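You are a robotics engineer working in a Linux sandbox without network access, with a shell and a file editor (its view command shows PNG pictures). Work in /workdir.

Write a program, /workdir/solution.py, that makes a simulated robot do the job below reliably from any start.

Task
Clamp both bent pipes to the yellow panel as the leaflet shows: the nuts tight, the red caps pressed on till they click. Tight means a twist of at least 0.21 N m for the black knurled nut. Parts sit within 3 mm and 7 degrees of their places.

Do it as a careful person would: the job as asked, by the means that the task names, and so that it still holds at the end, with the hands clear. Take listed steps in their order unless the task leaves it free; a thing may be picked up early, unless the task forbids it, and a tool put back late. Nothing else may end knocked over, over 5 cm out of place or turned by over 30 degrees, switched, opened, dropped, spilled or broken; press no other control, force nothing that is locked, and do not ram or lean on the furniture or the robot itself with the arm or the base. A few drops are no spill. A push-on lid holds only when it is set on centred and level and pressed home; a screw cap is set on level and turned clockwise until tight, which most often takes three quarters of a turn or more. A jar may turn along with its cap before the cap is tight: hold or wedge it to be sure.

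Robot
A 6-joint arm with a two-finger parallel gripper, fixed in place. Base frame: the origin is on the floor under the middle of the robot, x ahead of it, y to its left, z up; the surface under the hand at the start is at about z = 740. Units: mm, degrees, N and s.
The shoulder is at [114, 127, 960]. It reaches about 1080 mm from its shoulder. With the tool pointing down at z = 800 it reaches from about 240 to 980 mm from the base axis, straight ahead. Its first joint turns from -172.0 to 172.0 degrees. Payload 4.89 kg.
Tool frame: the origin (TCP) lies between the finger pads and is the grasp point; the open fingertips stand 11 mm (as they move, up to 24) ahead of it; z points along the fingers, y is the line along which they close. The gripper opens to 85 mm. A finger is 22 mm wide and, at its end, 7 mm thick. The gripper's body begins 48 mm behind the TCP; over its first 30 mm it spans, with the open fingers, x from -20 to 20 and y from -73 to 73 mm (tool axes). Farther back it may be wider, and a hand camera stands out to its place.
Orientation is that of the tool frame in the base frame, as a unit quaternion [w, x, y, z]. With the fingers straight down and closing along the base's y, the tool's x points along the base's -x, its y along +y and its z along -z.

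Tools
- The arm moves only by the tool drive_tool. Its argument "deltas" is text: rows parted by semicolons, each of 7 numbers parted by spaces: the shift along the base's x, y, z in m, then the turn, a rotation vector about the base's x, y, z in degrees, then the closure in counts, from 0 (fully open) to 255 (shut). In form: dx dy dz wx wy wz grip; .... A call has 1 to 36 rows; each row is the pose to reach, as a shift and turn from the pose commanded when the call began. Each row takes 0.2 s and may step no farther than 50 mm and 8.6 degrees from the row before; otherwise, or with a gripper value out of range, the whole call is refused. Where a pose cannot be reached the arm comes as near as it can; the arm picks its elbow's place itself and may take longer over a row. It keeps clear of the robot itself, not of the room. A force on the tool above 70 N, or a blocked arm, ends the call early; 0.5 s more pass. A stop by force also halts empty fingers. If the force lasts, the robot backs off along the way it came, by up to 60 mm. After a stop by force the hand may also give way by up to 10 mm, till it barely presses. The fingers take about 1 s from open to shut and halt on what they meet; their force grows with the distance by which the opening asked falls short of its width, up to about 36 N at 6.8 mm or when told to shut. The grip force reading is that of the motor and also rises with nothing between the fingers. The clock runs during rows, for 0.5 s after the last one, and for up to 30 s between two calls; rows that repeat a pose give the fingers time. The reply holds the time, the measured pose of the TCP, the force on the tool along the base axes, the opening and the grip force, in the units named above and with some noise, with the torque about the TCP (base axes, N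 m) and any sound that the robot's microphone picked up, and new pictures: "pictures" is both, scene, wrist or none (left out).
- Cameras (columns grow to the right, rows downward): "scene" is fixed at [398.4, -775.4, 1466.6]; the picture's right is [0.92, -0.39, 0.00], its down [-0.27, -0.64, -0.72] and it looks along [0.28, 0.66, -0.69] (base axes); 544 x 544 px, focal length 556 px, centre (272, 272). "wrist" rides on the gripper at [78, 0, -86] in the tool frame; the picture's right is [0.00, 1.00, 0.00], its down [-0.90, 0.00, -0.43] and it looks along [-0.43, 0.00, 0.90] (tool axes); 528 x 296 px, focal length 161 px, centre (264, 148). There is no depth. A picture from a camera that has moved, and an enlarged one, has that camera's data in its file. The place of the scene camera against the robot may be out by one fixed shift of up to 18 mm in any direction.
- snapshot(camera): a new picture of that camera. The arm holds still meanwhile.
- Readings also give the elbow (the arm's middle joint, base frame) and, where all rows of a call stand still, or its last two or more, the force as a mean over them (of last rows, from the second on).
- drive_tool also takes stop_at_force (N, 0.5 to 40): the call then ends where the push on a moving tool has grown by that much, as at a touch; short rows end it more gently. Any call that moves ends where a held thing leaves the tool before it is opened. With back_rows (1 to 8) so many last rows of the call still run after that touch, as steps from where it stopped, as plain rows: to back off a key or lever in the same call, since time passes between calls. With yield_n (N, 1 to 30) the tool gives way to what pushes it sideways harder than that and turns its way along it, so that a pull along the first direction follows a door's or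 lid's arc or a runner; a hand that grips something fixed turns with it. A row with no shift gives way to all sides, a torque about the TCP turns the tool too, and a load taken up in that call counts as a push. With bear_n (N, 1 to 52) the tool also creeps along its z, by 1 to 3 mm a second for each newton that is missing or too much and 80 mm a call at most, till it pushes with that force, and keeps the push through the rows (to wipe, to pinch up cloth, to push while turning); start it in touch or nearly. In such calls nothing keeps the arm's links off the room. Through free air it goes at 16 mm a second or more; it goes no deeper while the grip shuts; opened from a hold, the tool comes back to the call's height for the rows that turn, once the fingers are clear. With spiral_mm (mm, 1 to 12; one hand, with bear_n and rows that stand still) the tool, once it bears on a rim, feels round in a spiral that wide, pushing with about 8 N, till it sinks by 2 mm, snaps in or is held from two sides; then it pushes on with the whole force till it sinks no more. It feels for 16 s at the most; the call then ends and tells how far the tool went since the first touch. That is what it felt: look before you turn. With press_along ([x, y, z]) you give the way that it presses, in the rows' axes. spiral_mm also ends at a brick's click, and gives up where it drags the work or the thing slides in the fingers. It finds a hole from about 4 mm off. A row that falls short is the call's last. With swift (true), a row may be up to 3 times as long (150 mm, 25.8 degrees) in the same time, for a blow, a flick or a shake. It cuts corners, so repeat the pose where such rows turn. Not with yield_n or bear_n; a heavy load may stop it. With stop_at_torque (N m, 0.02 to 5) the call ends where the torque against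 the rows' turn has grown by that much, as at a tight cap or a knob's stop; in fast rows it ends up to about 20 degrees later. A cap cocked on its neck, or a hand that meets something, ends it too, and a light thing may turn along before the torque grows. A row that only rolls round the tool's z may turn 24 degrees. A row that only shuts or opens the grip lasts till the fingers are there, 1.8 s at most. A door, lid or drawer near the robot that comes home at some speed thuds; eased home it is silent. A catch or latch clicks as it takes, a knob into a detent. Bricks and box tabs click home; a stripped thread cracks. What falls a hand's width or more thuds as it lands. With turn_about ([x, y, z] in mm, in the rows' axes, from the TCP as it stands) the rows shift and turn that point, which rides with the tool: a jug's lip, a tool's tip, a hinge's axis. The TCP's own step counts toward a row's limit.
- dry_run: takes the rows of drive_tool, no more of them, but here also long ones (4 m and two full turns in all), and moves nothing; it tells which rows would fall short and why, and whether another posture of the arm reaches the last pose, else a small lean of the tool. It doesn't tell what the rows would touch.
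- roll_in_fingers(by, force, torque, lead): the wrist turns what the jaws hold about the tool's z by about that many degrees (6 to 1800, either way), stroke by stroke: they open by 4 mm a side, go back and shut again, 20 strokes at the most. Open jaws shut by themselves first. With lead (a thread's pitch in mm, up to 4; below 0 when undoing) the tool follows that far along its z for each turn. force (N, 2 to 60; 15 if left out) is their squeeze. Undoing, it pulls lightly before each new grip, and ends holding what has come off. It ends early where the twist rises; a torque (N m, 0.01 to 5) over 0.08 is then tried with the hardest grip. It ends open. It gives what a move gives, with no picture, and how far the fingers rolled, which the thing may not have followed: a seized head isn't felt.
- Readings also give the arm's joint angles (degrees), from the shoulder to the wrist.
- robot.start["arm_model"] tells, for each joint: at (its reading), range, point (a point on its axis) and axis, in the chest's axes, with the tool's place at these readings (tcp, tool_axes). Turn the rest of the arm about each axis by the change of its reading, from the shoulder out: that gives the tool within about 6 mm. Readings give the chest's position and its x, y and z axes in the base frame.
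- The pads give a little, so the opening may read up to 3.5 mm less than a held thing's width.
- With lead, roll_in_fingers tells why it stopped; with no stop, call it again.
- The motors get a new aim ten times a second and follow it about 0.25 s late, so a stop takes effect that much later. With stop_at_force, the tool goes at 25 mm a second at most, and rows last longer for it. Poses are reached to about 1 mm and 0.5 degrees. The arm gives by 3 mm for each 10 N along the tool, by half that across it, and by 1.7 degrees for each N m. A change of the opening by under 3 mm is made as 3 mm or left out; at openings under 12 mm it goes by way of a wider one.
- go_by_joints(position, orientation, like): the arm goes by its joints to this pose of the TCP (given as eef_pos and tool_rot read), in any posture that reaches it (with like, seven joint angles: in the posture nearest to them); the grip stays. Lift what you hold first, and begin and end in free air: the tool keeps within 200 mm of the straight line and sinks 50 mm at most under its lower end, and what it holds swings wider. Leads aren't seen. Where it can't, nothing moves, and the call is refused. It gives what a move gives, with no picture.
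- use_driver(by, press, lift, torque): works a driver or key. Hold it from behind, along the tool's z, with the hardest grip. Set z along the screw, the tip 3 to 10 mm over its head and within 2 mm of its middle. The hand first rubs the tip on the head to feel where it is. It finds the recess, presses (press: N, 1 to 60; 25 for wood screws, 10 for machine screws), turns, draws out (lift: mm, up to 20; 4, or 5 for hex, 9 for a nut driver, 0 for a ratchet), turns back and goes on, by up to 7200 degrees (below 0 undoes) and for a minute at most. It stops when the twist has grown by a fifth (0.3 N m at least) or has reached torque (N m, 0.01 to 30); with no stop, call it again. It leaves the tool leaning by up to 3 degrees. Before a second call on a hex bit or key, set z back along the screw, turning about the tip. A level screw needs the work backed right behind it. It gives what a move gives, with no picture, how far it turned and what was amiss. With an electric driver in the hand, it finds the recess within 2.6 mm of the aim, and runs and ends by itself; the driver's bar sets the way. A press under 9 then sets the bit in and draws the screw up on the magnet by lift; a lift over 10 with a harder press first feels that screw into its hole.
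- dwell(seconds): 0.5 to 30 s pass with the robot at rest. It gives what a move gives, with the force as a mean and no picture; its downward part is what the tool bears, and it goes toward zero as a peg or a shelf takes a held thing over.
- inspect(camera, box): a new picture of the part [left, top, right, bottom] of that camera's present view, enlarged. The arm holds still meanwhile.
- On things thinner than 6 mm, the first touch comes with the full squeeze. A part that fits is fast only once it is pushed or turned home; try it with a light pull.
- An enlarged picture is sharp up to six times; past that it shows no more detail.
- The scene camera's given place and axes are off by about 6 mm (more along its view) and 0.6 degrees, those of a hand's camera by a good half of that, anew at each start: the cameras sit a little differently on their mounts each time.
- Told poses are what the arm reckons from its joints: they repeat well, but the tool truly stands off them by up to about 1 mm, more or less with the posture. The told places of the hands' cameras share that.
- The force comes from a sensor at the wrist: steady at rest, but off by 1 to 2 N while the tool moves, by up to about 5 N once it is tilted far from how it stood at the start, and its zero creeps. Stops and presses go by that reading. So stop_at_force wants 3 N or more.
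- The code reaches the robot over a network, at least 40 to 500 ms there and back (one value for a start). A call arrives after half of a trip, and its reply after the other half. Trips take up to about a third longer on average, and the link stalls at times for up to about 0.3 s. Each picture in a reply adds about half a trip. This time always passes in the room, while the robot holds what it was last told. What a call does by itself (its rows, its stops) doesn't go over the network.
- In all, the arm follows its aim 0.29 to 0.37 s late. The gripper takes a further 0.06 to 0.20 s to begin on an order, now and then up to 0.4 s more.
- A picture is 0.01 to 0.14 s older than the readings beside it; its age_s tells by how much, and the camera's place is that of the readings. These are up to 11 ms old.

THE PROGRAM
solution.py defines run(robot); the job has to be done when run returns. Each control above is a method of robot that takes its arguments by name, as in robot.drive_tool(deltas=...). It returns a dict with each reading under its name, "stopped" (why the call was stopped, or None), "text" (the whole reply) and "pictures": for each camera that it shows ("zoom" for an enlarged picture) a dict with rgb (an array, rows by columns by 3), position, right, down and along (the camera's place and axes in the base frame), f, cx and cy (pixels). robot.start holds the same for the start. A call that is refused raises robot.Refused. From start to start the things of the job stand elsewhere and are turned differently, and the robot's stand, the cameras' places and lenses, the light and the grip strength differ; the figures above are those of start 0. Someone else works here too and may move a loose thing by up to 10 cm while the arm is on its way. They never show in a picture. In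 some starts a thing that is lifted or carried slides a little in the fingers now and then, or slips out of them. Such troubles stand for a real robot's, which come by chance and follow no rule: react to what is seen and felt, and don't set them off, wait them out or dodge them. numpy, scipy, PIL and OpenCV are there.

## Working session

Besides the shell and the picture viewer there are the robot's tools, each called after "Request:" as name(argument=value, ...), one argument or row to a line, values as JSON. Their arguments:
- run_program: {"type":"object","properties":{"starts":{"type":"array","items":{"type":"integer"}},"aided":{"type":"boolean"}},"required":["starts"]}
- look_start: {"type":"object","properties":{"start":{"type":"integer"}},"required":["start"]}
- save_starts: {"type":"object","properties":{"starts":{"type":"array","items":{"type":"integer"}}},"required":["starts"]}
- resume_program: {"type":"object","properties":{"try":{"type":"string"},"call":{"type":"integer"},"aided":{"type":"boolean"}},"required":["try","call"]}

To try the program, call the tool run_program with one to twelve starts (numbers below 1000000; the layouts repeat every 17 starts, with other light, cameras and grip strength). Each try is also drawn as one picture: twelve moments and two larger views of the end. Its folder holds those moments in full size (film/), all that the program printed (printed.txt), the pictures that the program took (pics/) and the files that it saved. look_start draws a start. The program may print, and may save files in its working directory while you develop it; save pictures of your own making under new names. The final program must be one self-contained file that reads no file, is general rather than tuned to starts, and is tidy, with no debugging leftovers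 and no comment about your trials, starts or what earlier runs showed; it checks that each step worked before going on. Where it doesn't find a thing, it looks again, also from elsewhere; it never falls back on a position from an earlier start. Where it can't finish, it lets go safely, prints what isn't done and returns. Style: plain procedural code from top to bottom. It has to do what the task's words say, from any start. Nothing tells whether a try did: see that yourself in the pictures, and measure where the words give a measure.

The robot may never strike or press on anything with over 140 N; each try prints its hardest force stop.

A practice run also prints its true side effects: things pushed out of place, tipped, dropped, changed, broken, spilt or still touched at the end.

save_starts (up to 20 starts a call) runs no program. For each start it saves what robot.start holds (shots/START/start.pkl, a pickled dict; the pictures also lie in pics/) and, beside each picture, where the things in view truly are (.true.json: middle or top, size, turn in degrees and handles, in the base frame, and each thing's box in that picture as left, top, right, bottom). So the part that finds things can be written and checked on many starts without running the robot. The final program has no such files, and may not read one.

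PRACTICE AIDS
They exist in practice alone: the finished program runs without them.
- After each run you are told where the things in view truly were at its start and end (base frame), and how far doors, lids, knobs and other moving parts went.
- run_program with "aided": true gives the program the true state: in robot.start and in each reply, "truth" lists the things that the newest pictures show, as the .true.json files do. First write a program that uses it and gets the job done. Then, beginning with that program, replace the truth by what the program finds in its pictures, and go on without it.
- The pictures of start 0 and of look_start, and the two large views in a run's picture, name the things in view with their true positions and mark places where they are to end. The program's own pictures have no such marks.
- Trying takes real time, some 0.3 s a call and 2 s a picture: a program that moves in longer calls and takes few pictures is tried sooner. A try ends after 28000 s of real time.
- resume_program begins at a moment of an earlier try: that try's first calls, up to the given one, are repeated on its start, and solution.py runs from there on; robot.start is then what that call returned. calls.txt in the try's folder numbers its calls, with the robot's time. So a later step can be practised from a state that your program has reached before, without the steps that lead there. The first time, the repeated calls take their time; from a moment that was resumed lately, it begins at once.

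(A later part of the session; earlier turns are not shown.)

```bash
cd /workdir && wc -l src/*.py dev/build.py dev/notes.py && cat src/a_base.py src/b_panel.py
```

```text
  402 src/a_base.py
   90 src/b_panel.py
  288 src/c_find.py
  162 src/d_plan.py
  229 src/e_hand.py
  100 src/f_fit.py
  180 src/g_job.py
   17 dev/build.py
   22 dev/notes.py
 1490 total
"""Clamp two bent pipes to the yellow panel, in the order of the leaflet.

Lower clamp halves, pipes, upper halves, cover plates, nuts, caps. Parts are found
with the hand camera, measured again in the fingers, set down by feel and checked.
Lengths are in mm, angles in degrees; poses are 4 x 4 matrices in the base frame.
"""
from types import SimpleNamespace

import cv2
import numpy as np
from scipy.spatial import cKDTree
from scipy.spatial.transform import Rotation

NOMINAL_TABLE = 740.0
TABLE_EXTENT = ((-250.0, 380.0), (-610.0, 610.0))  # the part that is searched, from the panel's middle
LEAFLET_SIZE = (420.0, 320.0)
LEAFLET_SLOPE = 65.0

# The panel. Its frame lies in the middle of its top, x towards the pipes' bow.
PANEL_SIZE = (220.0, 270.0, 12.0)
STUDS = [(-13.0, 80.0, 90.0), (-13.0, -80.0, 90.0), (70.3, 0.0, 0.0)]  # x, y, turn of the clamp
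STUD_TOP = 53.5
CHANNEL_SIZE = (58.0, 37.4, 7.5)
CHANNEL_FLOOR = 3.0

# The parts. Each one's frame lies in the middle of its underside as it is to be fitted.
HALF_SIZE = (56.0, 30.0, 17.3)
PLATE_SIZE = (56.0, 36.0, 10.0)
NUT_SIZE = (30.0, 30.0, 15.0)
CAP_SIZE = (20.7, 20.7, 17.0)
SIZES = {"lower": HALF_SIZE, "upper": HALF_SIZE, "plate": PLATE_SIZE, "nut": NUT_SIZE, "cap": CAP_SIZE}
ROUND = ("nut", "cap")
NAMES = {"lower": "lower clamp half", "outer": "large pipe", "inner": "small pipe", "upper": "upper clamp half",
         "plate": "cover plate", "nut": "nut", "cap": "cap"}
GROOVE_OFFSET = 15.0
TUBE_RADIUS = 7.5
PLATE_SHEET = 2.0
CAP_DEPTH = 12.6
THREAD_PITCH = 1.25
TWIST_NEEDED, TWIST_WANTED = 0.23, 0.30  # N m; a weak grip slips on the knurl before the second
CAP_FORCE = 52.0  # the hardest push on a cap, N

# The pipes. Their frames lie on the tube's axis in the middle of the bow, x away from the ends.
PIPES = {"inner": SimpleNamespace(half_width=65.0, corner=30.0, length=126.0),
         "outer": SimpleNamespace(half_width=95.0, corner=60.0, length=183.0)}
END_HEIGHT = 60.5
END_BEND = 22.0

# The hand.
FULL_OPENING = 85.0
CAMERA_IN_TOOL = np.array([77.5, 0.0, -86.6])
ABOVE_FINGERS = [114, 2, 414, 170]  # the part of the hand camera's picture that the fingers leave free
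POINTING_DOWN = np.diag([-1.0, 1.0, -1.0, 1.0])
FINGER_PLAY = 12.0  # how much wider than a thing the fingers come down
RELEASE_PLAY = 8.0
HOVER_HEIGHT = 145.0
SEATED = 0.9  # a part that stands higher than this is not down on its seat
BEARING_DEPTH = 4.5  # aimed this far below a seat, the arm bears on it with about 11 N
# How far the fingertips stay above a part's underside, taken across and along; and above a pipe's axis.
TIP_HEIGHTS = {"lower": (7.0, 5.0), "upper": (9.0, 4.0), "plate": (2.0, 2.0), "nut": (4.5, 4.5), "cap": (5.0, 5.0)}
PIPE_TIPS = {"inner": 30.0, "outer": 26.0}
LEANS = (0, 8, 16, 24, 32)

cell = SimpleNamespace()  # the robot, its last reading and what is known of the work place


class Failed(Exception):
    """A step that could not be done."""


# ---------------------------------------------------------------- poses

def frame(x=0.0, y=0.0, z=0.0, yaw=0.0, pitch=0.0, roll=0.0):
    pose = np.eye(4)
    pose[:3, :3] = Rotation.from_euler("ZYX", [yaw, pitch, roll], degrees=True).as_matrix()
    pose[:3, 3] = x, y, z
    return pose


def nudges(steps):
    """Poses from rows of a shift and a rotation vector."""
    steps = np.asarray(steps, float)
    poses = np.tile(np.eye(4), steps.shape[:-1] + (1, 1))
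    poses[..., :3, :3] = Rotation.from_rotvec(steps[..., 3:], degrees=True).as_matrix()
    poses[..., :3, 3] = steps[..., :3]
    return poses


def inverse(pose):
    return np.linalg.inv(pose)


def carried(pose, points):
    return np.asarray(points, float) @ pose[:3, :3].T + pose[:3, 3]


def raised(pose, height):
    return frame(z=height) @ pose


def yaw_of(pose):
    return np.degrees(np.arctan2(-pose[0, 1], pose[1, 1]))


def tilt_of(pose):
    return np.degrees(np.arccos(min(1.0, abs(pose[2, 2]))))


def wrapped(angle, period=360.0):
    return (angle + period / 2) % period - period / 2


def apart(a, b):
    """The level distance between two poses."""
    return float(np.hypot(*(a[:2, 3] - b[:2, 3])))


def turn_between(a, b):
    return Rotation.from_matrix(b[:3, :3] @ a[:3, :3].T).as_rotvec(degrees=True)


# ---------------------------------------------------------------- the arm

def tool_pose():
    w, x, y, z = cell.reading["tool_rot"]
    pose = np.eye(4)
    pose[:3, :3] = Rotation.from_quat([x, y, z, w]).as_matrix()
    pose[:3, 3] = cell.reading["eef_pos"]
    return pose


def opening():
    return float(cell.reading["grip_width"])


def tip_length(width):
    """How far the fingertips stand ahead of the TCP; they swing on parallel links."""
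    link = 57.15
    return 24.1 - link + np.sqrt(link ** 2 - (width / 2 - 5.7) ** 2)


def arm_posture(pose):
    """For a tool pose: the reach that is left, and the angle of the last joint."""
    points, axes, tcp = (np.array(cell.start["arm_model"][key]) for key in ("point", "axis", "tcp"))
    sideways, hand_axis = axes[1], axes[6]
    in_plane = lambda v: np.linalg.norm(v - sideways * (v @ sideways))
    full_reach = in_plane(points[3] - points[1]) + in_plane(points[4] - points[3])
    hand_length = (tcp - points[5]) @ hand_axis
    wrist_link = np.linalg.norm(tcp - hand_length * hand_axis - points[5])
    offset = (points[5] - points[0]) @ sideways

    wrist = pose[:3, 3] - hand_length * pose[:3, 2] - points[0] - cell.start["chest position"]
    swing = np.arctan2(wrist[1], wrist[0]) - np.arcsin(min(1.0, offset / np.hypot(*wrist[:2])))
    normal = np.array([-np.sin(swing), np.cos(swing), 0.0])
    outward = np.cross(pose[:3, 2], normal)
    outward /= np.linalg.norm(outward)
    stretch = np.linalg.norm(wrist - offset * normal - wrist_link * outward)
    roll = np.degrees(np.arctan2(outward @ pose[:3, 1], -outward @ pose[:3, 0]))
    return full_reach - stretch, roll


def within_reach(pose):
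    spare, roll = arm_posture(pose)
    return spare > 12 and abs(roll) < 165


def drive(steps, **options):
    """Give the arm rows of a shift and a turn, counted from its present aim; tells what stopped it."""
    rows = [" ".join(f"{n:.5f}" for n in (*np.divide(step[:3], 1000), *step[3:])) + f" {cell.closure}" for step in steps]
    cell.reading = cell.robot.drive_tool(deltas="; ".join(rows), **options)
    cell.snaps += "snap" in cell.reading.get("heard", "")
    if cell.reading.get("heard") or "left" in str(cell.reading["stopped"]): note("EVENT", cell.reading.get("heard"), cell.reading["stopped"], tool_pose()[:3, 3], opening())  # DEV
    return cell.reading["stopped"]


def send(poses, **options):
    """Drive through the poses, one row each."""
    here = tool_pose()
    return drive([[*(pose[:3, 3] - here[:3, 3]), *turn_between(here, pose)] for pose in poses], **options)


def shove(shift, turn=0.0):
    """Shift the arm's aim while it bears on something like a spring, and let it settle."""
    return drive([[*shift, 0, 0, turn]] * 2)


def path_to(goal, pace):
    """Rows to the goal, eased in and out; the wrist turns the way that its joint allows."""
    here = tool_pose()
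    yaw = wrapped(yaw_of(goal) - yaw_of(here))
    yaw += 360 * round((arm_posture(here)[1] - arm_posture(goal)[1] - yaw) / 360)
    lean = turn_between(here, frame(yaw=-yaw) @ goal)
    shift = goal[:3, 3] - here[:3, 3]
    length = max(np.linalg.norm(shift) / pace, np.hypot(yaw, np.linalg.norm(lean)) / 8.0)
    count = int(np.ceil(length)) + 1
    steps = np.ones(count)
    steps[[0, -1]] = 0.5
    poses = []
    for share in np.cumsum(steps) / steps.sum():
        pose = frame(yaw=share * yaw) @ nudges([0, 0, 0, *(share * lean)]) @ here
        pose[:3, 3] = here[:3, 3] + share * shift
        poses.append(pose)
    return poses


def move(goal, pace=45.0):
    """Go straight to the goal through free air and come to rest."""
    for _ in range(4):
        poses = path_to(goal, pace)
        stopped = send(poses[:20] if len(poses) > 21 else poses + [goal])
        if stopped and "left the tool" not in stopped:
            raise Failed(f"the arm was stopped on its way: {stopped}")
        here = tool_pose()
        if np.linalg.norm(here[:3, 3] - goal[:3, 3]) < 1.5 and np.linalg.norm(turn_between(here, goal)) < 1.0:
            return
    raise Failed("the arm does not reach its goal")


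def feel(goal, force):
    """Go slowly to the goal; true if a touch ended the move."""
    return bool(send(path_to(goal, 12.0), stop_at_force=force))


def set_opening(width):
    cell.closure = int(np.clip(round(255 - 2.975 * width), 0, 255)) if width < FULL_OPENING else 0
    drive([np.zeros(6)])


# ---------------------------------------------------------------- pictures

def as_picture(data, camera):
    told = np.eye(4)
    u, _, vt = np.linalg.svd(np.stack([data["right"], data["down"], data["along"]], axis=1))
    told[:3, :3] = u @ vt
    told[:3, 3] = data["position"]
    image = cv2.GaussianBlur(np.asarray(data["rgb"], np.float32), (0, 0), 0.8)
    return SimpleNamespace(image=image, told=told, camera=camera, f=data["f"],
                           centre=np.array([data["cx"], data["cy"]]), tool=tool_pose(), opening=opening())


def camera_pose(picture):
    return picture.told @ cell.mounts[picture.camera]


def snapshot(camera="wrist"):
    return as_picture(cell.robot.snapshot(camera=camera)["pictures"][camera], camera)


def close_up(points, camera="wrist"):
    """An enlarged picture that holds these points."""
    whole = as_picture(cell.start["pictures"][camera], camera)
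    if camera == "wrist":
        whole.told = tool_pose() @ cell.camera_in_tool
    size = np.array(whole.image.shape[1::-1])
    pixels = project(whole, points)
    low, high = np.clip(pixels.min(0), 0, size), np.clip(pixels.max(0), 0, size)
    extent = size * np.clip(((high - low) / size).max(), 1 / 6, 1)
    corner = np.clip((low + high - extent) / 2, 0, size - extent)
    box = [int(round(v)) for v in (*corner, *(corner + extent))]
    return as_picture(cell.robot.inspect(camera=camera, box=box)["pictures"]["zoom"], camera)


def project(picture, points):
    seen = carried(inverse(camera_pose(picture)), points)
    return picture.centre + picture.f * seen[..., :2] / np.maximum(seen[..., 2:], 1e-3)


def unproject(picture, pixels, height):
    """Where the rays through these pixels meet a level plane."""
    pose = camera_pose(picture)
    flat = (np.asarray(pixels, float) - picture.centre) / picture.f
    rays = flat @ pose[:3, :2].T + pose[:3, 2]
    return pose[:3, 3] + rays * (height - pose[2, 3]) / np.minimum(rays[..., 2:], -0.05)


def sample(image, pixels, interpolation=cv2.INTER_LINEAR):
    """The image's values at a two-dimensional array of pixels."""
    spots = np.clip(pixels - 0.5, -1e4, 1e4).astype(np.float32)
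    return cv2.remap(image, spots, None, interpolation, borderMode=cv2.BORDER_REPLICATE)


def hand_boxes(width):
    """The hand as boxes (low corner, high corner) in the tool frame."""
    tip, pad = tip_length(width), width / 2
    boxes = [((-38, -45, -240), (38, 45, -48)), ((30, -25, -150), (105, 25, -68))]
    for low, high in [((-11, pad, tip - 38), (11, pad + 7.5, tip)),
                      ((-8, pad + 7, tip - 38), (8, pad + 14, tip - 17)),
                      ((-14, pad, tip - 55), (14, pad + 28, tip - 36)),
                      ((-20, 0, -80), (20, 62 + 0.13 * width, tip - 52))]:
        boxes += [(low, high), ((low[0], -high[1], low[2]), (high[0], -low[1], high[2]))]
    return np.array(boxes, float)


def in_view(picture, points):
    """Which points lie in the picture and are not hidden by the fingers."""
    points = np.asarray(points, float)
    pixels = project(picture, points)
    visible = np.all((pixels > 2) & (pixels < np.array(picture.image.shape[1::-1]) - 2), axis=-1)
    to_tool = inverse(picture.tool)
    eye = carried(to_tool, camera_pose(picture)[:3, 3])
    rays = carried(to_tool, points) - eye + 1e-6
    for low, high in hand_boxes(picture.opening)[2 if picture.camera == "wrist" else 0:]:
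        first, second = (low - 0.7 - eye) / rays, (high + 0.7 - eye) / rays
        enter, leave = np.minimum(first, second).max(-1), np.maximum(first, second).min(-1)
        visible &= ~((enter < leave) & (enter < 1) & (leave > 0))
    return visible


# ---------------------------------------------------------------- fitting outlines to edges
# An outline is an array of rows: a point on an edge of the thing, and the edge's direction there.

def line(start, end, count, margin=0.08):
    start, end = np.array(start, float), np.array(end, float)
    shares = np.linspace(margin, 1 - margin, count)[:, None]
    direction = (end - start) / np.linalg.norm(end - start)
    return np.hstack([start + (end - start) * shares, np.tile(direction, (count, 1))])


def ring(radius, height, count=24, x=0.0, y=0.0):
    angle = np.linspace(0, 2 * np.pi, count, endpoint=False)
    cos, sin, zero = np.cos(angle), np.sin(angle), np.zeros(count)
    return np.stack([x + radius * cos, y + radius * sin, zero + height, -sin, cos, zero], axis=1)


def rectangle(length, width, height, count):
    corners = [(x * length / 2, y * width / 2, height) for x, y in ((1, 1), (-1, 1), (-1, -1), (1, -1))]
    return np.vstack([line(corners[i - 1], corners[i], count) for i in range(4)])


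def visible_outline(picture, outline, pose):
    edges = outline(carried(inverse(pose), camera_pose(picture)[:3, 3]))
    return edges[in_view(picture, carried(pose, edges[:, :3]))]


def find_edges(picture, edges, pose, reach):
    """Seek the picture's edge across each point of the outline.

    Gives the planes through the camera that hold the edges found (normals, in the
    camera's axes), which were found, and the size of a pixel there."""
    points = carried(pose, edges[:, :3])
    pixels = project(picture, points)
    along = project(picture, points + 0.1 * edges[:, 3:] @ pose[:3, :3].T) - pixels
    along /= np.linalg.norm(along, axis=1, keepdims=True) + 1e-9
    across = along[:, ::-1] * [1, -1]
    pixel_size = np.median(carried(inverse(camera_pose(picture)), points)[:, 2]) / picture.f
    span = max(2.0, reach / pixel_size)
    offsets = np.arange(-span - 1, span + 1.01, 0.5)
    spots = pixels[:, None] + offsets[:, None] * across[:, None]
    profile = sum(sample(picture.image, spots + k * along[:, None], cv2.INTER_CUBIC) for k in (-3, -1.5, 0, 1.5, 3)) / 5
    slope = np.linalg.norm(profile[:, 2:] - profile[:, :-2], axis=2)
    before, peak, after = slope[:, :-2], slope[:, 1:-1], slope[:, 2:]
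    offsets = offsets[2:-2]
    merit = np.sqrt(peak) * (peak >= np.maximum(before, after)) * np.exp(-0.5 * (offsets / span) ** 2)
    best = np.arange(len(edges)), merit.argmax(1)
    bend = np.minimum(before[best] - 2 * peak[best] + after[best], -1e-6)
    shift = offsets[best[1]] + 0.25 * np.clip((before[best] - after[best]) / bend, -1, 1)
    level = np.linalg.norm(profile[best[0], best[1] + 2], axis=1)
    found = merit[best] ** 2 > 1.5 + 0.012 * level
    rays = np.c_[(pixels + shift[:, None] * across - picture.centre) / picture.f, np.ones(len(edges))]
    normals = np.cross(rays, np.c_[along, np.zeros(len(edges))])
    return normals / (np.linalg.norm(normals, axis=1, keepdims=True) + 1e-9), found, pixel_size


def fit(pictures, outline, pose, spread, reaches, mount_spread=(0,) * 6):
    """Bring the outline onto the pictures' edges; gives the pose and the share of it that is seen.

    The spreads say how far the pose may be off along and about its own axes, and the same for
    the camera on its mount, which is then corrected as well."""
    camera = pictures[0].camera
    spread = np.array([*spread, *mount_spread], float)
    total = np.zeros(12)
    support = 0.0
    for reach in reaches:
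        matches, count = [], 0
        for picture in pictures:
            edges = visible_outline(picture, outline, pose)
            count += len(edges)
            if len(edges):
                normals, found, pixel_size = find_edges(picture, edges, pose, reach)
                matches.append((picture, edges[found, :3], normals[found], pixel_size))
        if count < 8:
            return pose, 0.0
        for _ in range(3):
            stiffness, pull, agreeing = np.eye(12), -total, 0
            for picture, points, normals, pixel_size in matches:
                relative = inverse(camera_pose(picture)) @ pose
                seen = carried(relative, points)
                misses = (seen * normals).sum(1)
                own = normals @ relative[:3, :3]
                rates = spread * np.hstack([own, np.radians(np.cross(points, own)),
                                            -normals, -np.radians(np.cross(seen, normals))])
                tolerance = max(0.35 * reach, 0.6 * pixel_size)
                weights = 1 / (1 + (misses / tolerance) ** 2) ** 2 / tolerance ** 2
                stiffness += rates.T @ (rates * weights[:, None])
                pull = pull - rates.T @ (misses * weights)
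                agreeing += np.sum(np.abs(misses) < max(0.25, 0.7 * pixel_size))
            step = np.linalg.solve(stiffness, pull)
            total += step
            pose = pose @ nudges((step * spread)[:6])
            cell.mounts[camera] = cell.mounts[camera] @ nudges((step * spread)[6:])
            support = agreeing / count
    return pose, support


# ---------------------------------------------------------------- the panel and the cameras

def panel_outline(eye):
    return rectangle(*PANEL_SIZE[:2], 0.0, 40)


def spot_panel(picture, height):
    """The rough pose of the panel: a warm rectangle of its size. None if there is none."""
    red, _, blue = picture.image.transpose(2, 0, 1)
    warmth = (red - blue) / (red + blue + 10)
    best, least = None, 0.25
    for threshold in np.arange(-0.06, 0.3, 0.04):
        mask = ((warmth > threshold) & (red > 70)).astype(np.uint8)
        mask = cv2.morphologyEx(mask, cv2.MORPH_OPEN, np.ones((5, 5)))
        for contour in cv2.findContours(mask, cv2.RETR_LIST, cv2.CHAIN_APPROX_NONE)[0]:
            if len(contour) < 100:
                continue
            rim = unproject(picture, contour[:, 0] + 0.5, height)[:, :2].astype(np.float32)
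            (x, y), (length, width), yaw = cv2.minAreaRect(rim)
            if length > width:
                length, width, yaw = width, length, yaw + 90
            misfit = (abs(length / PANEL_SIZE[0] - 1) + abs(width / PANEL_SIZE[1] - 1)
                      + 0.5 - 0.5 * cv2.contourArea(rim) / (length * width + 1))
            if misfit < least:
                best, least = frame(x, y, height, wrapped(yaw, 180)), misfit
    return best


def viewpoint(x, y, z, yaw=0.0):
    """The tool pose that puts the hand camera at this place, or as near as the arm reaches."""
    pose = frame(x, y, z, yaw) @ POINTING_DOWN @ frame(*-CAMERA_IN_TOOL)
    while arm_posture(pose)[0] < 20:
        pose[:2, 3] *= 0.99
    return pose


def find_panel():
    """The panel's pose from above, before the hand camera is calibrated."""
    start = cell.start
    height = NOMINAL_TABLE + PANEL_SIZE[2]
    guesses = [spot_panel(as_picture(start["pictures"][camera], camera), height) for camera in ("scene", "wrist")]
    spots = [guess[:2, 3] for guess in guesses if guess is not None] + [(760, y) for y in (-100, 150, -350)]
    for x, y in spots:
        move(viewpoint(x - 20, y, height + 330))
        picture = snapshot()
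        guess = spot_panel(picture, height)
        if guess is not None:
            pose, support = fit([picture], panel_outline, guess, (20, 20, 30, 2, 2, 10), (14, 10, 6, 4, 3))
            if support > 0.6:
                return frame(*pose[:3, 3], yaw_of(pose)), picture
    raise Failed("the yellow panel is not in sight")


def calibrate():
    """Measure the panel from several sides and by touch, and with it how the cameras sit."""
    panel, picture = find_panel()
    pictures = [picture]
    for x, y, z, yaw in [(-50, 105, 210, 0), (30, -40, 230, 85), (-50, -105, 210, 0), (40, 60, 240, -100), (-60, 40, 180, -40)]:
        move(viewpoint(*carried(panel, (x, y, z)), yaw_of(panel) + yaw))
        pictures.append(snapshot())
    free_mount = (8, 8, 8, 0.8, 0.8, 0.8)
    panel, support = fit(pictures, panel_outline, panel, (20, 20, 20, 0, 0, 5), (25, 18, 12, 8, 5, 3, 2), free_mount)
    if support < 0.6:
        raise Failed("the pictures of the panel do not agree")

    set_opening(20)
    contact = panel @ frame(-45, 0, tip_length(20)) @ POINTING_DOWN
    move(raised(contact, 22))
    if not feel(raised(contact, -20), 4):
        raise Failed("the panel is not where it is seen")
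    touched = tool_pose()[2, 3] - tip_length(opening())
    move(raised(contact, 100))
    set_opening(FULL_OPENING)
    upward = camera_pose(picture)[2, :3] * (touched - panel[2, 3])
    cell.mounts["wrist"] = cell.mounts["wrist"] @ frame(*upward)
    panel[2, 3] = touched
    cell.panel, support = fit(pictures, panel_outline, panel, (2, 2, 0, 0, 0, 1), (4, 3, 2, 2), free_mount)
    cell.table = touched - PANEL_SIZE[2]


def begin(robot):
    cell.robot = robot
    cell.start = cell.reading = robot.start
    cell.fitted = []
    cell.closure = cell.snaps = 0
    cell.in_hand = None
    cell.mounts = {"wrist": np.eye(4), "scene": np.eye(4)}
    cell.camera_in_tool = inverse(tool_pose()) @ as_picture(robot.start["pictures"]["wrist"], "wrist").told
```

```bash
cd /workdir && cat src/c_find.py src/d_plan.py
```

```text
# ---------------------------------------------------------------- outlines of the things

def block_sides(size, eye):
    """The foot and the corners of those sides of a block that face the eye."""
    length, width, height = size
    edges = [np.zeros((0, 6))]
    for outward, half in [((length / 2, 0, 0), (0, width / 2, 0)), ((0, width / 2, 0), (length / 2, 0, 0))]:
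        for middle in (np.array(outward), -np.array(outward)):
            if (eye - middle) @ middle > 0.15 * np.linalg.norm(eye) * np.linalg.norm(middle):
                edges.append(line(middle - half, middle + half, 8))
                edges += [line(foot, foot + (0, 0, height), 3, 0.25) for foot in (middle - half, middle + half)]
    return np.vstack(edges)


def round_sides(radius, foot, shoulder, eye):
    """The near half of a cylinder's foot, and its two flanks."""
    facing = eye[:2] / (np.linalg.norm(eye[:2]) + 1e-9)
    if np.linalg.norm(eye[:2]) < 0.2 * eye[2]:
        return np.zeros((0, 6))
    rim = ring(radius, foot)
    flank = radius * np.array([-facing[1], facing[0]])
    return np.vstack([rim[rim[:, :2] @ facing > 0.3 * radius]]
                     + [line((*side, foot), (*side, shoulder), 4, 0.15) for side in (flank, -flank)])


def groove_edges():
    _, width, height = HALF_SIZE
    return np.vstack([line((x, -width / 2, height), (x, width / 2, height), 6)
                      for side in (-1, 1) for x in side * (GROOVE_OFFSET + np.array([-TUBE_RADIUS, TUBE_RADIUS]))])


def lower_outline(eye):
    length, width, height = HALF_SIZE
    top = rectangle(length, width, height, 12)
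    on_land = np.abs(np.abs(top[:, 0]) - GROOVE_OFFSET) > TUBE_RADIUS + 1
    return np.vstack([top[on_land], groove_edges(), ring(4.35, height, 16), block_sides(HALF_SIZE, eye)])


def upper_outline(eye):
    sides = block_sides(HALF_SIZE, eye)
    on_land = (np.abs(np.abs(sides[:, 0]) - GROOVE_OFFSET) > TUBE_RADIUS + 1)
    return np.vstack([rectangle(*HALF_SIZE, 12), ring(4.35, HALF_SIZE[2], 16), sides[on_land]])


def plate_outline(eye):
    return np.vstack([rectangle(*PLATE_SIZE, 12), ring(4.5, PLATE_SIZE[2], 24)])


def nut_outline(eye):
    return np.vstack([ring(14.7, 14.4, 32), ring(4.9, NUT_SIZE[2], 24), round_sides(15.0, 6.5, 14.0, eye)])


def cap_outline(eye):
    top, shoulder = ring(8.75, CAP_SIZE[2]), ring(CAP_SIZE[0] / 2, 15.0)
    far = top[:, :2] @ eye[:2] < -2.6 * np.linalg.norm(eye[:2])
    return np.vstack([top[~far], shoulder[far], round_sides(CAP_SIZE[0] / 2, -0.3, 15.0, eye)])


def pipe_ends(kind):
    """The middles of a pipe's two mouths, in its own frame."""
    pipe = PIPES[kind]
    return np.array([(-pipe.length, side * pipe.half_width, END_HEIGHT) for side in (1, -1)])


def pipe_runs(kind):
    """The level part of a pipe's axis as three outlines: one leg, the bow, the other leg."""
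    pipe = PIPES[kind]
    corner = ring(pipe.corner, 0.0, 48, -pipe.corner, pipe.half_width - pipe.corner)[1:12]
    leg = np.vstack([corner[5:], line((-pipe.corner, pipe.half_width, 0), (END_BEND - pipe.length, pipe.half_width, 0), 12)])
    bow = np.vstack([corner[:5], line((0, 0, 0), (0, pipe.half_width - pipe.corner, 0), 5)])
    mirror = np.array([1, -1, 1, 1, -1, 1])
    return [leg, np.vstack([bow, bow * mirror]), leg * mirror]


def tube_outline(kind, eye):
    """The edges of the band that looks like steel; the tube's lower flanks mirror what lies below."""
    axis = np.vstack(pipe_runs(kind)) + (0, 0, 1.7, 0, 0, 0)
    sideways = np.cross(axis[:, 3:], eye - axis[:, :3])
    sideways *= 0.84 * TUBE_RADIUS / np.linalg.norm(sideways, axis=1, keepdims=True)
    return np.vstack([np.hstack([axis[:, :3] + side * sideways, axis[:, 3:]]) for side in (1, -1)])


def mouth_outline(eye):
    return np.vstack([ring(TUBE_RADIUS, 0.0), ring(5.85, 0.0)])


OUTLINES = {"lower": lower_outline, "upper": upper_outline, "plate": plate_outline,
            "nut": nut_outline, "cap": cap_outline}
FROM_ABOVE = np.array([0.0, 0.0, 1000.0])


def edge_strength(picture, edges, poses):
    """For each pose, how well edges of the picture lie along the outline (0 to 1)."""
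    points = np.einsum("pij,ej->pei", poses[:, :3, :3], edges[:, :3]) + poses[:, None, :3, 3]
    pixels = project(picture, points)
    along = project(picture, points + 0.1 * np.einsum("pij,ej->pei", poses[:, :3, :3], edges[:, 3:])) - pixels
    along *= max(1.5, picture.f / 250) / (np.linalg.norm(along, axis=2, keepdims=True) + 1e-9)
    step = lambda way: np.linalg.norm(np.log((sample(picture.image, pixels + way) + 10)
                                             / (sample(picture.image, pixels - way) + 10)), axis=2)
    contrast = np.maximum(step(along[..., ::-1] * [1, -1]) - step(along), 0)
    return (contrast / (contrast + 0.2)).mean(1)


def grid_of(*ranges):
    return np.stack(np.meshgrid(*ranges, indexing="ij"), axis=-1).reshape(-1, len(ranges)).astype(float)


def search(picture, kind, guess, shift, turns):
    """The best of the level poses round a guess, and how clear the part's top is there."""
    shifts = np.arange(-shift, shift + 0.1, 1.5)
    poses = guess @ nudges(grid_of(shifts, shifts, [0], [0], [0], [0] if kind in ROUND else turns))
    strength = edge_strength(picture, OUTLINES[kind](FROM_ABOVE), poses)
    return poses[strength.argmax()], strength.max()


def fit_standing(picture, kind, pose):
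    return fit([picture], OUTLINES[kind], pose, (3, 3, 0, 0, 0, 0 if kind in ROUND else 5), (2.5, 1.5, 1, 0.7))


# ---------------------------------------------------------------- finding things on the table

def table_points(step, height):
    """A grid over the table, in the base frame."""
    xs, ys = (np.arange(low, high, step) for low, high in TABLE_EXTENT)
    points = carried(cell.panel, grid_of(xs, ys, [0])).reshape(len(xs), len(ys), 3)
    points[..., 2] = height
    return points


def tints(colours):
    """Brightness, warmth (red against blue) and greenness, all as logarithms."""
    red, green, blue = np.moveaxis(np.log(colours + 8), -1, 0)
    return (red + green + blue) / 3, red - blue, green - (red + blue) / 2


def top_view(picture, points):
    """The picture's tints at a grid of points, and which of these it shows."""
    pixels = project(picture, points)
    shown = np.all((pixels > 2) & (pixels < np.array(picture.image.shape[1::-1]) - 2), axis=-1)
    return (*tints(sample(picture.image, pixels)), shown)


def disc(radius):
    return cv2.getStructuringElement(cv2.MORPH_ELLIPSE, (2 * radius + 1,) * 2)


def peaks(values, least, radius):
    return (values > least) & (values >= cv2.dilate(values, disc(radius)))


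def on_bare_table(points):
    on_panel = np.all(np.abs(carried(inverse(cell.panel), points)[..., :2]) < np.array(PANEL_SIZE[:2]) / 2, axis=-1)
    behind, beside, _ = np.moveaxis(carried(inverse(cell.leaflet), points), -1, 0)
    return ~on_panel & ~((behind > 0) & (np.abs(beside) < LEAFLET_SIZE[0] / 2))


def part_spots(picture):
    """Places that may hold a part: dark holes, and red patches."""
    points = table_points(1.0, cell.table + 14)
    brightness, warmth, greenness, shown = top_view(picture, points)
    brightness = cv2.GaussianBlur(brightness, (0, 0), 1.0)
    darkest_round = cv2.erode(brightness, disc(8) - np.pad(disc(6), 2))
    holes = peaks(darkest_round - brightness, 0.08, 8)
    redness = cv2.GaussianBlur(np.clip(-greenness, 0, 0.15) * (warmth > 0.15), (0, 0), 5)
    shown &= on_bare_table(points)
    return points[holes & shown], points[peaks(redness, 0.04, 9) & shown]


def distinct(things):
    """Of the sightings at one place, the clearest."""
    kept = []
    for thing in sorted(things, key=lambda thing: -thing.clarity):
        if all(apart(thing.pose, other.pose) > 18 for other in kept):
            kept.append(thing)
    return kept


def parts_in(picture):
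    """The small parts that stand on the table in this picture."""
    found = []
    for spots, has_hole in zip(part_spots(picture), (True, False)):
        for spot in spots:
            guess = frame(spot[0], spot[1], cell.table)
            face = sample(picture.image, project(picture, carried(guess, ring(7.0, 14.0)[None, :, :3])))
            greenness = np.median(tints(face)[2])
            for kind in ["cap"] if not has_hole else ["upper"] if greenness > 0.1 else ["plate", "nut"]:
                pose, clarity = search(picture, kind, guess, 4.5, np.arange(0, 180, 5))
                if clarity < 0.45:
                    continue
                pose, _ = fit_standing(picture, kind, pose)
                grooves = edge_strength(picture, groove_edges(), pose[None])[0]
                kind = "lower" if kind == "upper" and grooves > 0.3 else kind
                clarity = edge_strength(picture, OUTLINES[kind](FROM_ABOVE), pose[None])[0]
                whole = in_view(picture, carried(pose, OUTLINES[kind](FROM_ABOVE)[:, :3])).all()
                if clarity > 0.5 and whole:
                    found.append(SimpleNamespace(kind=kind, pose=pose, clarity=clarity))
    return distinct(found)


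def best_match(values, shapes, turns, step):
    """Where on the table's grid all shapes (arrays of points) lie on high values; gives pose and score."""
    margin = int(260 / step)
    padded = np.pad(values, margin)
    rows, columns = values.shape
    best, top = None, -np.inf
    for turn in turns:
        means = []
        for shape in shapes:
            cells = np.round(carried(frame(yaw=turn), shape)[:, :2] / step).astype(int) + margin
            means.append(sum(padded[i:i + rows, j:j + columns] for i, j in cells) / len(cells))
        score = 0.7 * np.min(means, axis=0) + 0.3 * np.mean(means, axis=0)
        if score.max() > top:
            i, j = np.unravel_index(score.argmax(), score.shape)
            best, top = frame(TABLE_EXTENT[0][0] + step * i, TABLE_EXTENT[1][0] + step * j, 0, turn), score.max()
    return cell.panel @ best, top


def warmth_picture(picture):
    """The picture by hue alone: bare steel stands out from the table, without its glints."""
    return SimpleNamespace(**{**vars(picture), "image": np.dstack([150 * tints(picture.image)[1]] * 3)})


def fit_tube(pictures, kind, pose, spread, reaches):
    return fit([warmth_picture(picture) for picture in pictures], lambda eye: tube_outline(kind, eye), pose, spread, reaches)


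def pipes_in(pictures, kinds):
    """The pipes of these kinds that lie on the table in the pictures."""
    points = table_points(3.0, cell.table + TUBE_RADIUS + 2)
    narrow = np.zeros(points.shape[:2], np.float32)
    for picture in pictures:
        _, warmth, greenness, shown = top_view(picture, points)
        ground = cv2.morphologyEx(warmth, cv2.MORPH_OPEN, disc(4))
        steel = shown & (np.abs(greenness) < 0.12) & (ground < -0.03)
        narrow = np.maximum(narrow, steel * np.clip((warmth - ground) / (0.03 - 0.5 * ground), 0, 1))
    found = []
    for kind in kinds:
        shapes = [run[:, :3] for run in pipe_runs(kind)]
        pose, clarity = best_match(cv2.GaussianBlur(narrow, (0, 0), 1), shapes, range(0, 360, 3), 3.0)
        if clarity > 0.7:
            pose[2, 3] = cell.table + TUBE_RADIUS
            pose, _ = fit_tube(pictures, kind, pose, (5, 5, 0, 0, 0, 3), (6, 4, 3, 2))
            found.append(SimpleNamespace(kind=kind, pose=pose, clarity=clarity))
    return found


def leaflet_in(pictures):
    """The pose of the leaflet's foot: a long white edge behind the panel, with bare table before it."""
    points = table_points(3.0, cell.table)
    pale, seen = np.zeros((2, *points.shape[:2]), np.float32)
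    for picture in pictures:
        _, warmth, _, shown = top_view(picture, points)
        if shown.any():
            pale += shown * (warmth > 0.5 * np.percentile(warmth[shown], 30))
            seen += shown
    board = cv2.morphologyEx(pale / np.maximum(seen, 1), cv2.MORPH_OPEN, disc(4))
    board[:int((PANEL_SIZE[0] / 2 + 6 - TABLE_EXTENT[0][0]) / 3)] = 0
    foot = board - np.roll(board, 4, axis=0)
    half = LEAFLET_SIZE[0] / 2
    pose, _ = best_match(foot, [line((6, -half, 0), (6, half, 0), 60, 0)[:, :3]], range(-30, 31), 3.0)
    pose[2, 3] = cell.table
    return pose


def look_down_on(x, y, back):
    """A picture of the table round this place, taken from about so far before it."""
    target = np.array([x, y, cell.table])
    eye = target + (-back, 0, 340)
    while True:
        lean = Rotation.align_vectors([target - eye], [(0.14, 0, -1)])[0].as_rotvec(degrees=True)
        pose = nudges([*eye, *lean]) @ POINTING_DOWN @ frame(*-CAMERA_IN_TOOL)
        if arm_posture(pose)[0] > 20:
            break
        eye[:2] *= 0.98
    move(pose)
    return as_picture(cell.robot.inspect(camera="wrist", box=ABOVE_FINGERS)["pictures"]["zoom"], "wrist")


def survey(offset=0.0):
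    """Look the whole table over and note where the loose things lie."""
    set_opening(FULL_OPENING)
    places = [(-112, 0, 48), (-112, 400, 48), (122, 400, 132), (122, 0, 132), (122, -400, 132), (-112, -400, 48)]
    pictures = [look_down_on(*carried(cell.panel, (x + offset, y + offset, 0))[:2], back) for x, y, back in places]
    cell.leaflet = leaflet_in(pictures)
    pipes = [kind for kind in PIPES if all(thing.kind != kind for thing in cell.fitted)]
    cell.loose = distinct([part for picture in pictures for part in parts_in(picture)]) + pipes_in(pictures, pipes)


# ---------------------------------------------------------------- room for the hand

def balls(points, radius):
    return np.c_[points, np.full(len(points), radius)]


def top_grid(length, width, height, step=6.0):
    spread = lambda size: np.linspace(-size / 2, size / 2, int(size / step) + 2)
    return grid_of(spread(length), spread(width), [height])


def solid(kind):
    """Balls (x, y, z, radius) that cover a thing from above, in its own frame."""
    if kind in ROUND:
        diameter, _, height = SIZES[kind]
        return balls(np.vstack([ring(diameter / 2, height), ring(diameter / 4, height, 8)])[:, :3], 0.0)
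    if kind in SIZES:
        return balls(top_grid(*SIZES[kind]), 0.0)
    axis = pipe_runs(kind)
    for x, y, top in pipe_ends(kind):
        axis += [line((x + END_BEND, y, 0), (x, y, END_BEND), 5, 0), line((x, y, 12), (x, y, top - TUBE_RADIUS), 8, 0)]
    mouths = [ring(TUBE_RADIUS, top, 12, x, y) for x, y, top in pipe_ends(kind)]
    return np.vstack([balls(np.vstack(axis)[:, :3], TUBE_RADIUS), balls(np.vstack(mouths)[:, :3], 0.0)])


def placed(pose, shape):
    return np.c_[carried(pose, shape[:, :3]), shape[:, 3]]


def obstacles(without=None):
    """Everything that stands on the table, as balls in the base frame."""
    board = cell.leaflet @ frame(pitch=-LEAFLET_SLOPE) @ frame(LEAFLET_SIZE[1] / 2)
    shapes = [placed(board, balls(top_grid(*LEAFLET_SIZE[::-1], 0.0, 10.0), 6.0)),
              placed(cell.panel, balls(top_grid(*PANEL_SIZE[:2], 0.0), 0.0))]
    for x, y, turn in STUDS:
        fixed = np.vstack([balls(top_grid(*CHANNEL_SIZE), 0.0), balls(grid_of([0], [0], np.arange(STUD_TOP - 4, 0, -6)), 4.0)])
        shapes.append(placed(cell.panel @ frame(x, y, 0, turn), fixed))
    shapes += [placed(thing.pose, solid(thing.kind)) for thing in cell.loose + cell.fitted if thing is not without]
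    return np.vstack(shapes)


def clearance(tool, width, around):
    """The least gap between the hand and these balls."""
    near = around[np.linalg.norm(around[:, :3] - tool[:3, 3], axis=1) < 260]
    points = carried(inverse(tool), near[:, :3])[:, None]
    boxes = hand_boxes(width)
    outside = np.maximum(boxes[:, 0] - points, points - boxes[:, 1])
    gaps = np.linalg.norm(np.maximum(outside, 0), axis=2) + np.minimum(outside.max(2), 0)
    return float(np.min(gaps - near[:, 3:], initial=100.0))


# ---------------------------------------------------------------- choosing a grip

def pinches(kind):
    """Where the fingers may take a thing: x, y, the height of the pads' middle and of the tips,
    the turn of the hand, the width held, and a cost."""
    if kind in PIPES:
        return [(x, y, 45.0, PIPE_TIPS[kind], np.sign(y) * (45 + skew) + flip, 2 * TUBE_RADIUS, abs(skew) / 3 + flip_cost)
                for x, y, _ in pipe_ends(kind) for skew in (0, -12, 12) for flip, flip_cost in ((180, 0), (0, 3))]
    length, width, height = SIZES[kind]
    across, along = TIP_HEIGHTS[kind]
    if kind in ROUND:
        return [(0, 0, 0.6 * height, across, turn, width, 0) for turn in range(0, 360, 15)]
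    return [(0, 0, 0.7 * height, tips, turn + flip, span, cost) for flip in (0, 180)
            for tips, turn, span, cost in ((across, 0, width, 0), (along, 90, length, 30 if kind == "plate" else 1))]


def grips(kind, lean):
    """The grips with the hand leaning this much about the line along which it closes."""
    found = []
    for x, y, middle, tips, turn, width, cost in pinches(kind):
        depth = (middle - tips - 11 * abs(np.sin(np.radians(lean)))) / np.cos(np.radians(lean))
        pose = frame(x, y, middle, turn, lean) @ frame(z=tip_length(width) - depth) @ POINTING_DOWN
        found.append(SimpleNamespace(pose=pose, width=width, cost=cost))
    return found


def tool_cost(tool, width, around):
    """How awkward the hand stands at this pose; infinite where it cannot stand or rise from there."""
    if not (within_reach(tool) and within_reach(hovering(tool))):
        return np.inf
    gap = clearance(tool, width, around)
    return np.inf if gap < 0.5 else 40 / gap + abs(arm_posture(tool)[1]) / 45


def hovering(tool, height=HOVER_HEIGHT):
    """This tool pose, at the height at which it passes over everything."""
    return raised(tool, cell.table + height - tool[2, 3])


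def alike(kind, pose):
    """The poses in which a thing looks the same."""
    turns = [0] if kind in PIPES else range(0, 360, 15 if kind in ROUND else 180)
    return [pose @ frame(yaw=turn) for turn in turns]


def plans_for(thing, target, lean, shift=(0, 0, 0)):
    """Ways to take a thing, shifted by so much, and bring it to the target, each with its cost."""
    around = obstacles(without=thing)
    options = [(grip.cost + tool_cost(frame(*shift) @ thing.pose @ grip.pose, grip.width + FINGER_PLAY, around), grip)
               for way in {lean, -lean} for grip in grips(thing.kind, way)]
    options = sorted((option for option in options if np.isfinite(option[0])), key=lambda option: option[0])
    plans = [SimpleNamespace(thing=thing, grip=grip, goal=goal,
                             cost=cost + tool_cost(goal @ grip.pose, grip.width + RELEASE_PLAY, around))
             for cost, grip in options[:3 if thing.kind in ROUND else None] for goal in alike(thing.kind, target)]
    return [plan for plan in plans if np.isfinite(plan.cost)]


def best_plan(things, target):
    """The handiest plan for any of these things, with the least lean; None if there is none."""
    for lean in LEANS:
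        plans = [plan for thing in things for plan in plans_for(thing, target, lean)]
        if plans:
            return min(plans, key=lambda plan: plan.cost)
    return None


def slides_freely(thing, shift, around):
    """Whether a thing can slide so far without running into another or near the table's edge."""
    shape = placed(thing.pose, solid(thing.kind))[:, :3]
    end = carried(inverse(cell.panel), shape + shift)
    nearest = cKDTree(around[:, :2])
    gaps = [nearest.query((shape + share * shift)[:, :2])[0].min() for share in np.linspace(0, 1, 15)]
    return (min(gaps) > min(gaps[0] - 2, 18) and end[:, 0].min() > TABLE_EXTENT[0][0] + 15
            and np.abs(end[:, 1]).max() < TABLE_EXTENT[1][1] - 35)


def plan_drag(thing, target):
    """How to draw a thing to where it can be taken: the pose of the shut fingers on it and the shift, or None."""
    around = obstacles(without=thing)
    if thing.kind in PIPES:
        spots = np.vstack(pipe_runs(thing.kind))[::8, :3] + (0, 0, TUBE_RADIUS)
    else:
        spots = [(0, 0, SIZES[thing.kind][2])]
    touches = [frame(*spot, turn, lean) @ frame(-11 * np.sign(lean), 0, tip_length(0)) @ POINTING_DOWN
               for spot in carried(thing.pose, spots) for turn in range(0, 360, 30) for lean in range(-56, 57, 14)]
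    costs = [tool_cost(pose, 0, around) + tilt_of(pose) / 6 for pose in touches]
    touches = [touches[i] for i in np.argsort(costs)[:10] if np.isfinite(costs[i])]
    homeward = np.degrees(np.arctan2(-thing.pose[1, 3], -thing.pose[0, 3]))
    for distance, turn in grid_of((60, 100, 30), (0, 30, -30, 60, -60, 90, -90, 130, -130, 180)):
        shift = frame(yaw=homeward + turn)[:3, 0] * distance
        if slides_freely(thing, shift, around) and any(plans_for(thing, target, lean, shift) for lean in LEANS[::2]):
            for pose in touches:
                if all(np.isfinite(tool_cost(frame(*share * shift) @ pose, 0, around)) for share in (0.3, 0.6, 1)):
                    return pose, shift
    return None


def seat(kind, index=0):
    """Where a thing belongs on the panel."""
    axis = CHANNEL_FLOOR + HALF_SIZE[2]
    if kind in PIPES:
        return cell.panel @ frame(STUDS[2][0] + (GROOVE_OFFSET if kind == "outer" else -GROOVE_OFFSET), 0, axis)
    if kind == "cap":
        pipe = list(PIPES)[index // 2]
        return seat(pipe) @ frame(*pipe_ends(pipe)[index % 2] - (0, 0, CAP_DEPTH))
    top = axis + HALF_SIZE[2] + PLATE_SHEET
    heights = {"lower": CHANNEL_FLOOR, "upper": axis, "plate": top - PLATE_SIZE[2], "nut": top}
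    x, y, turn = STUDS[index]
    return cell.panel @ frame(x, y, heights[kind], turn)
```

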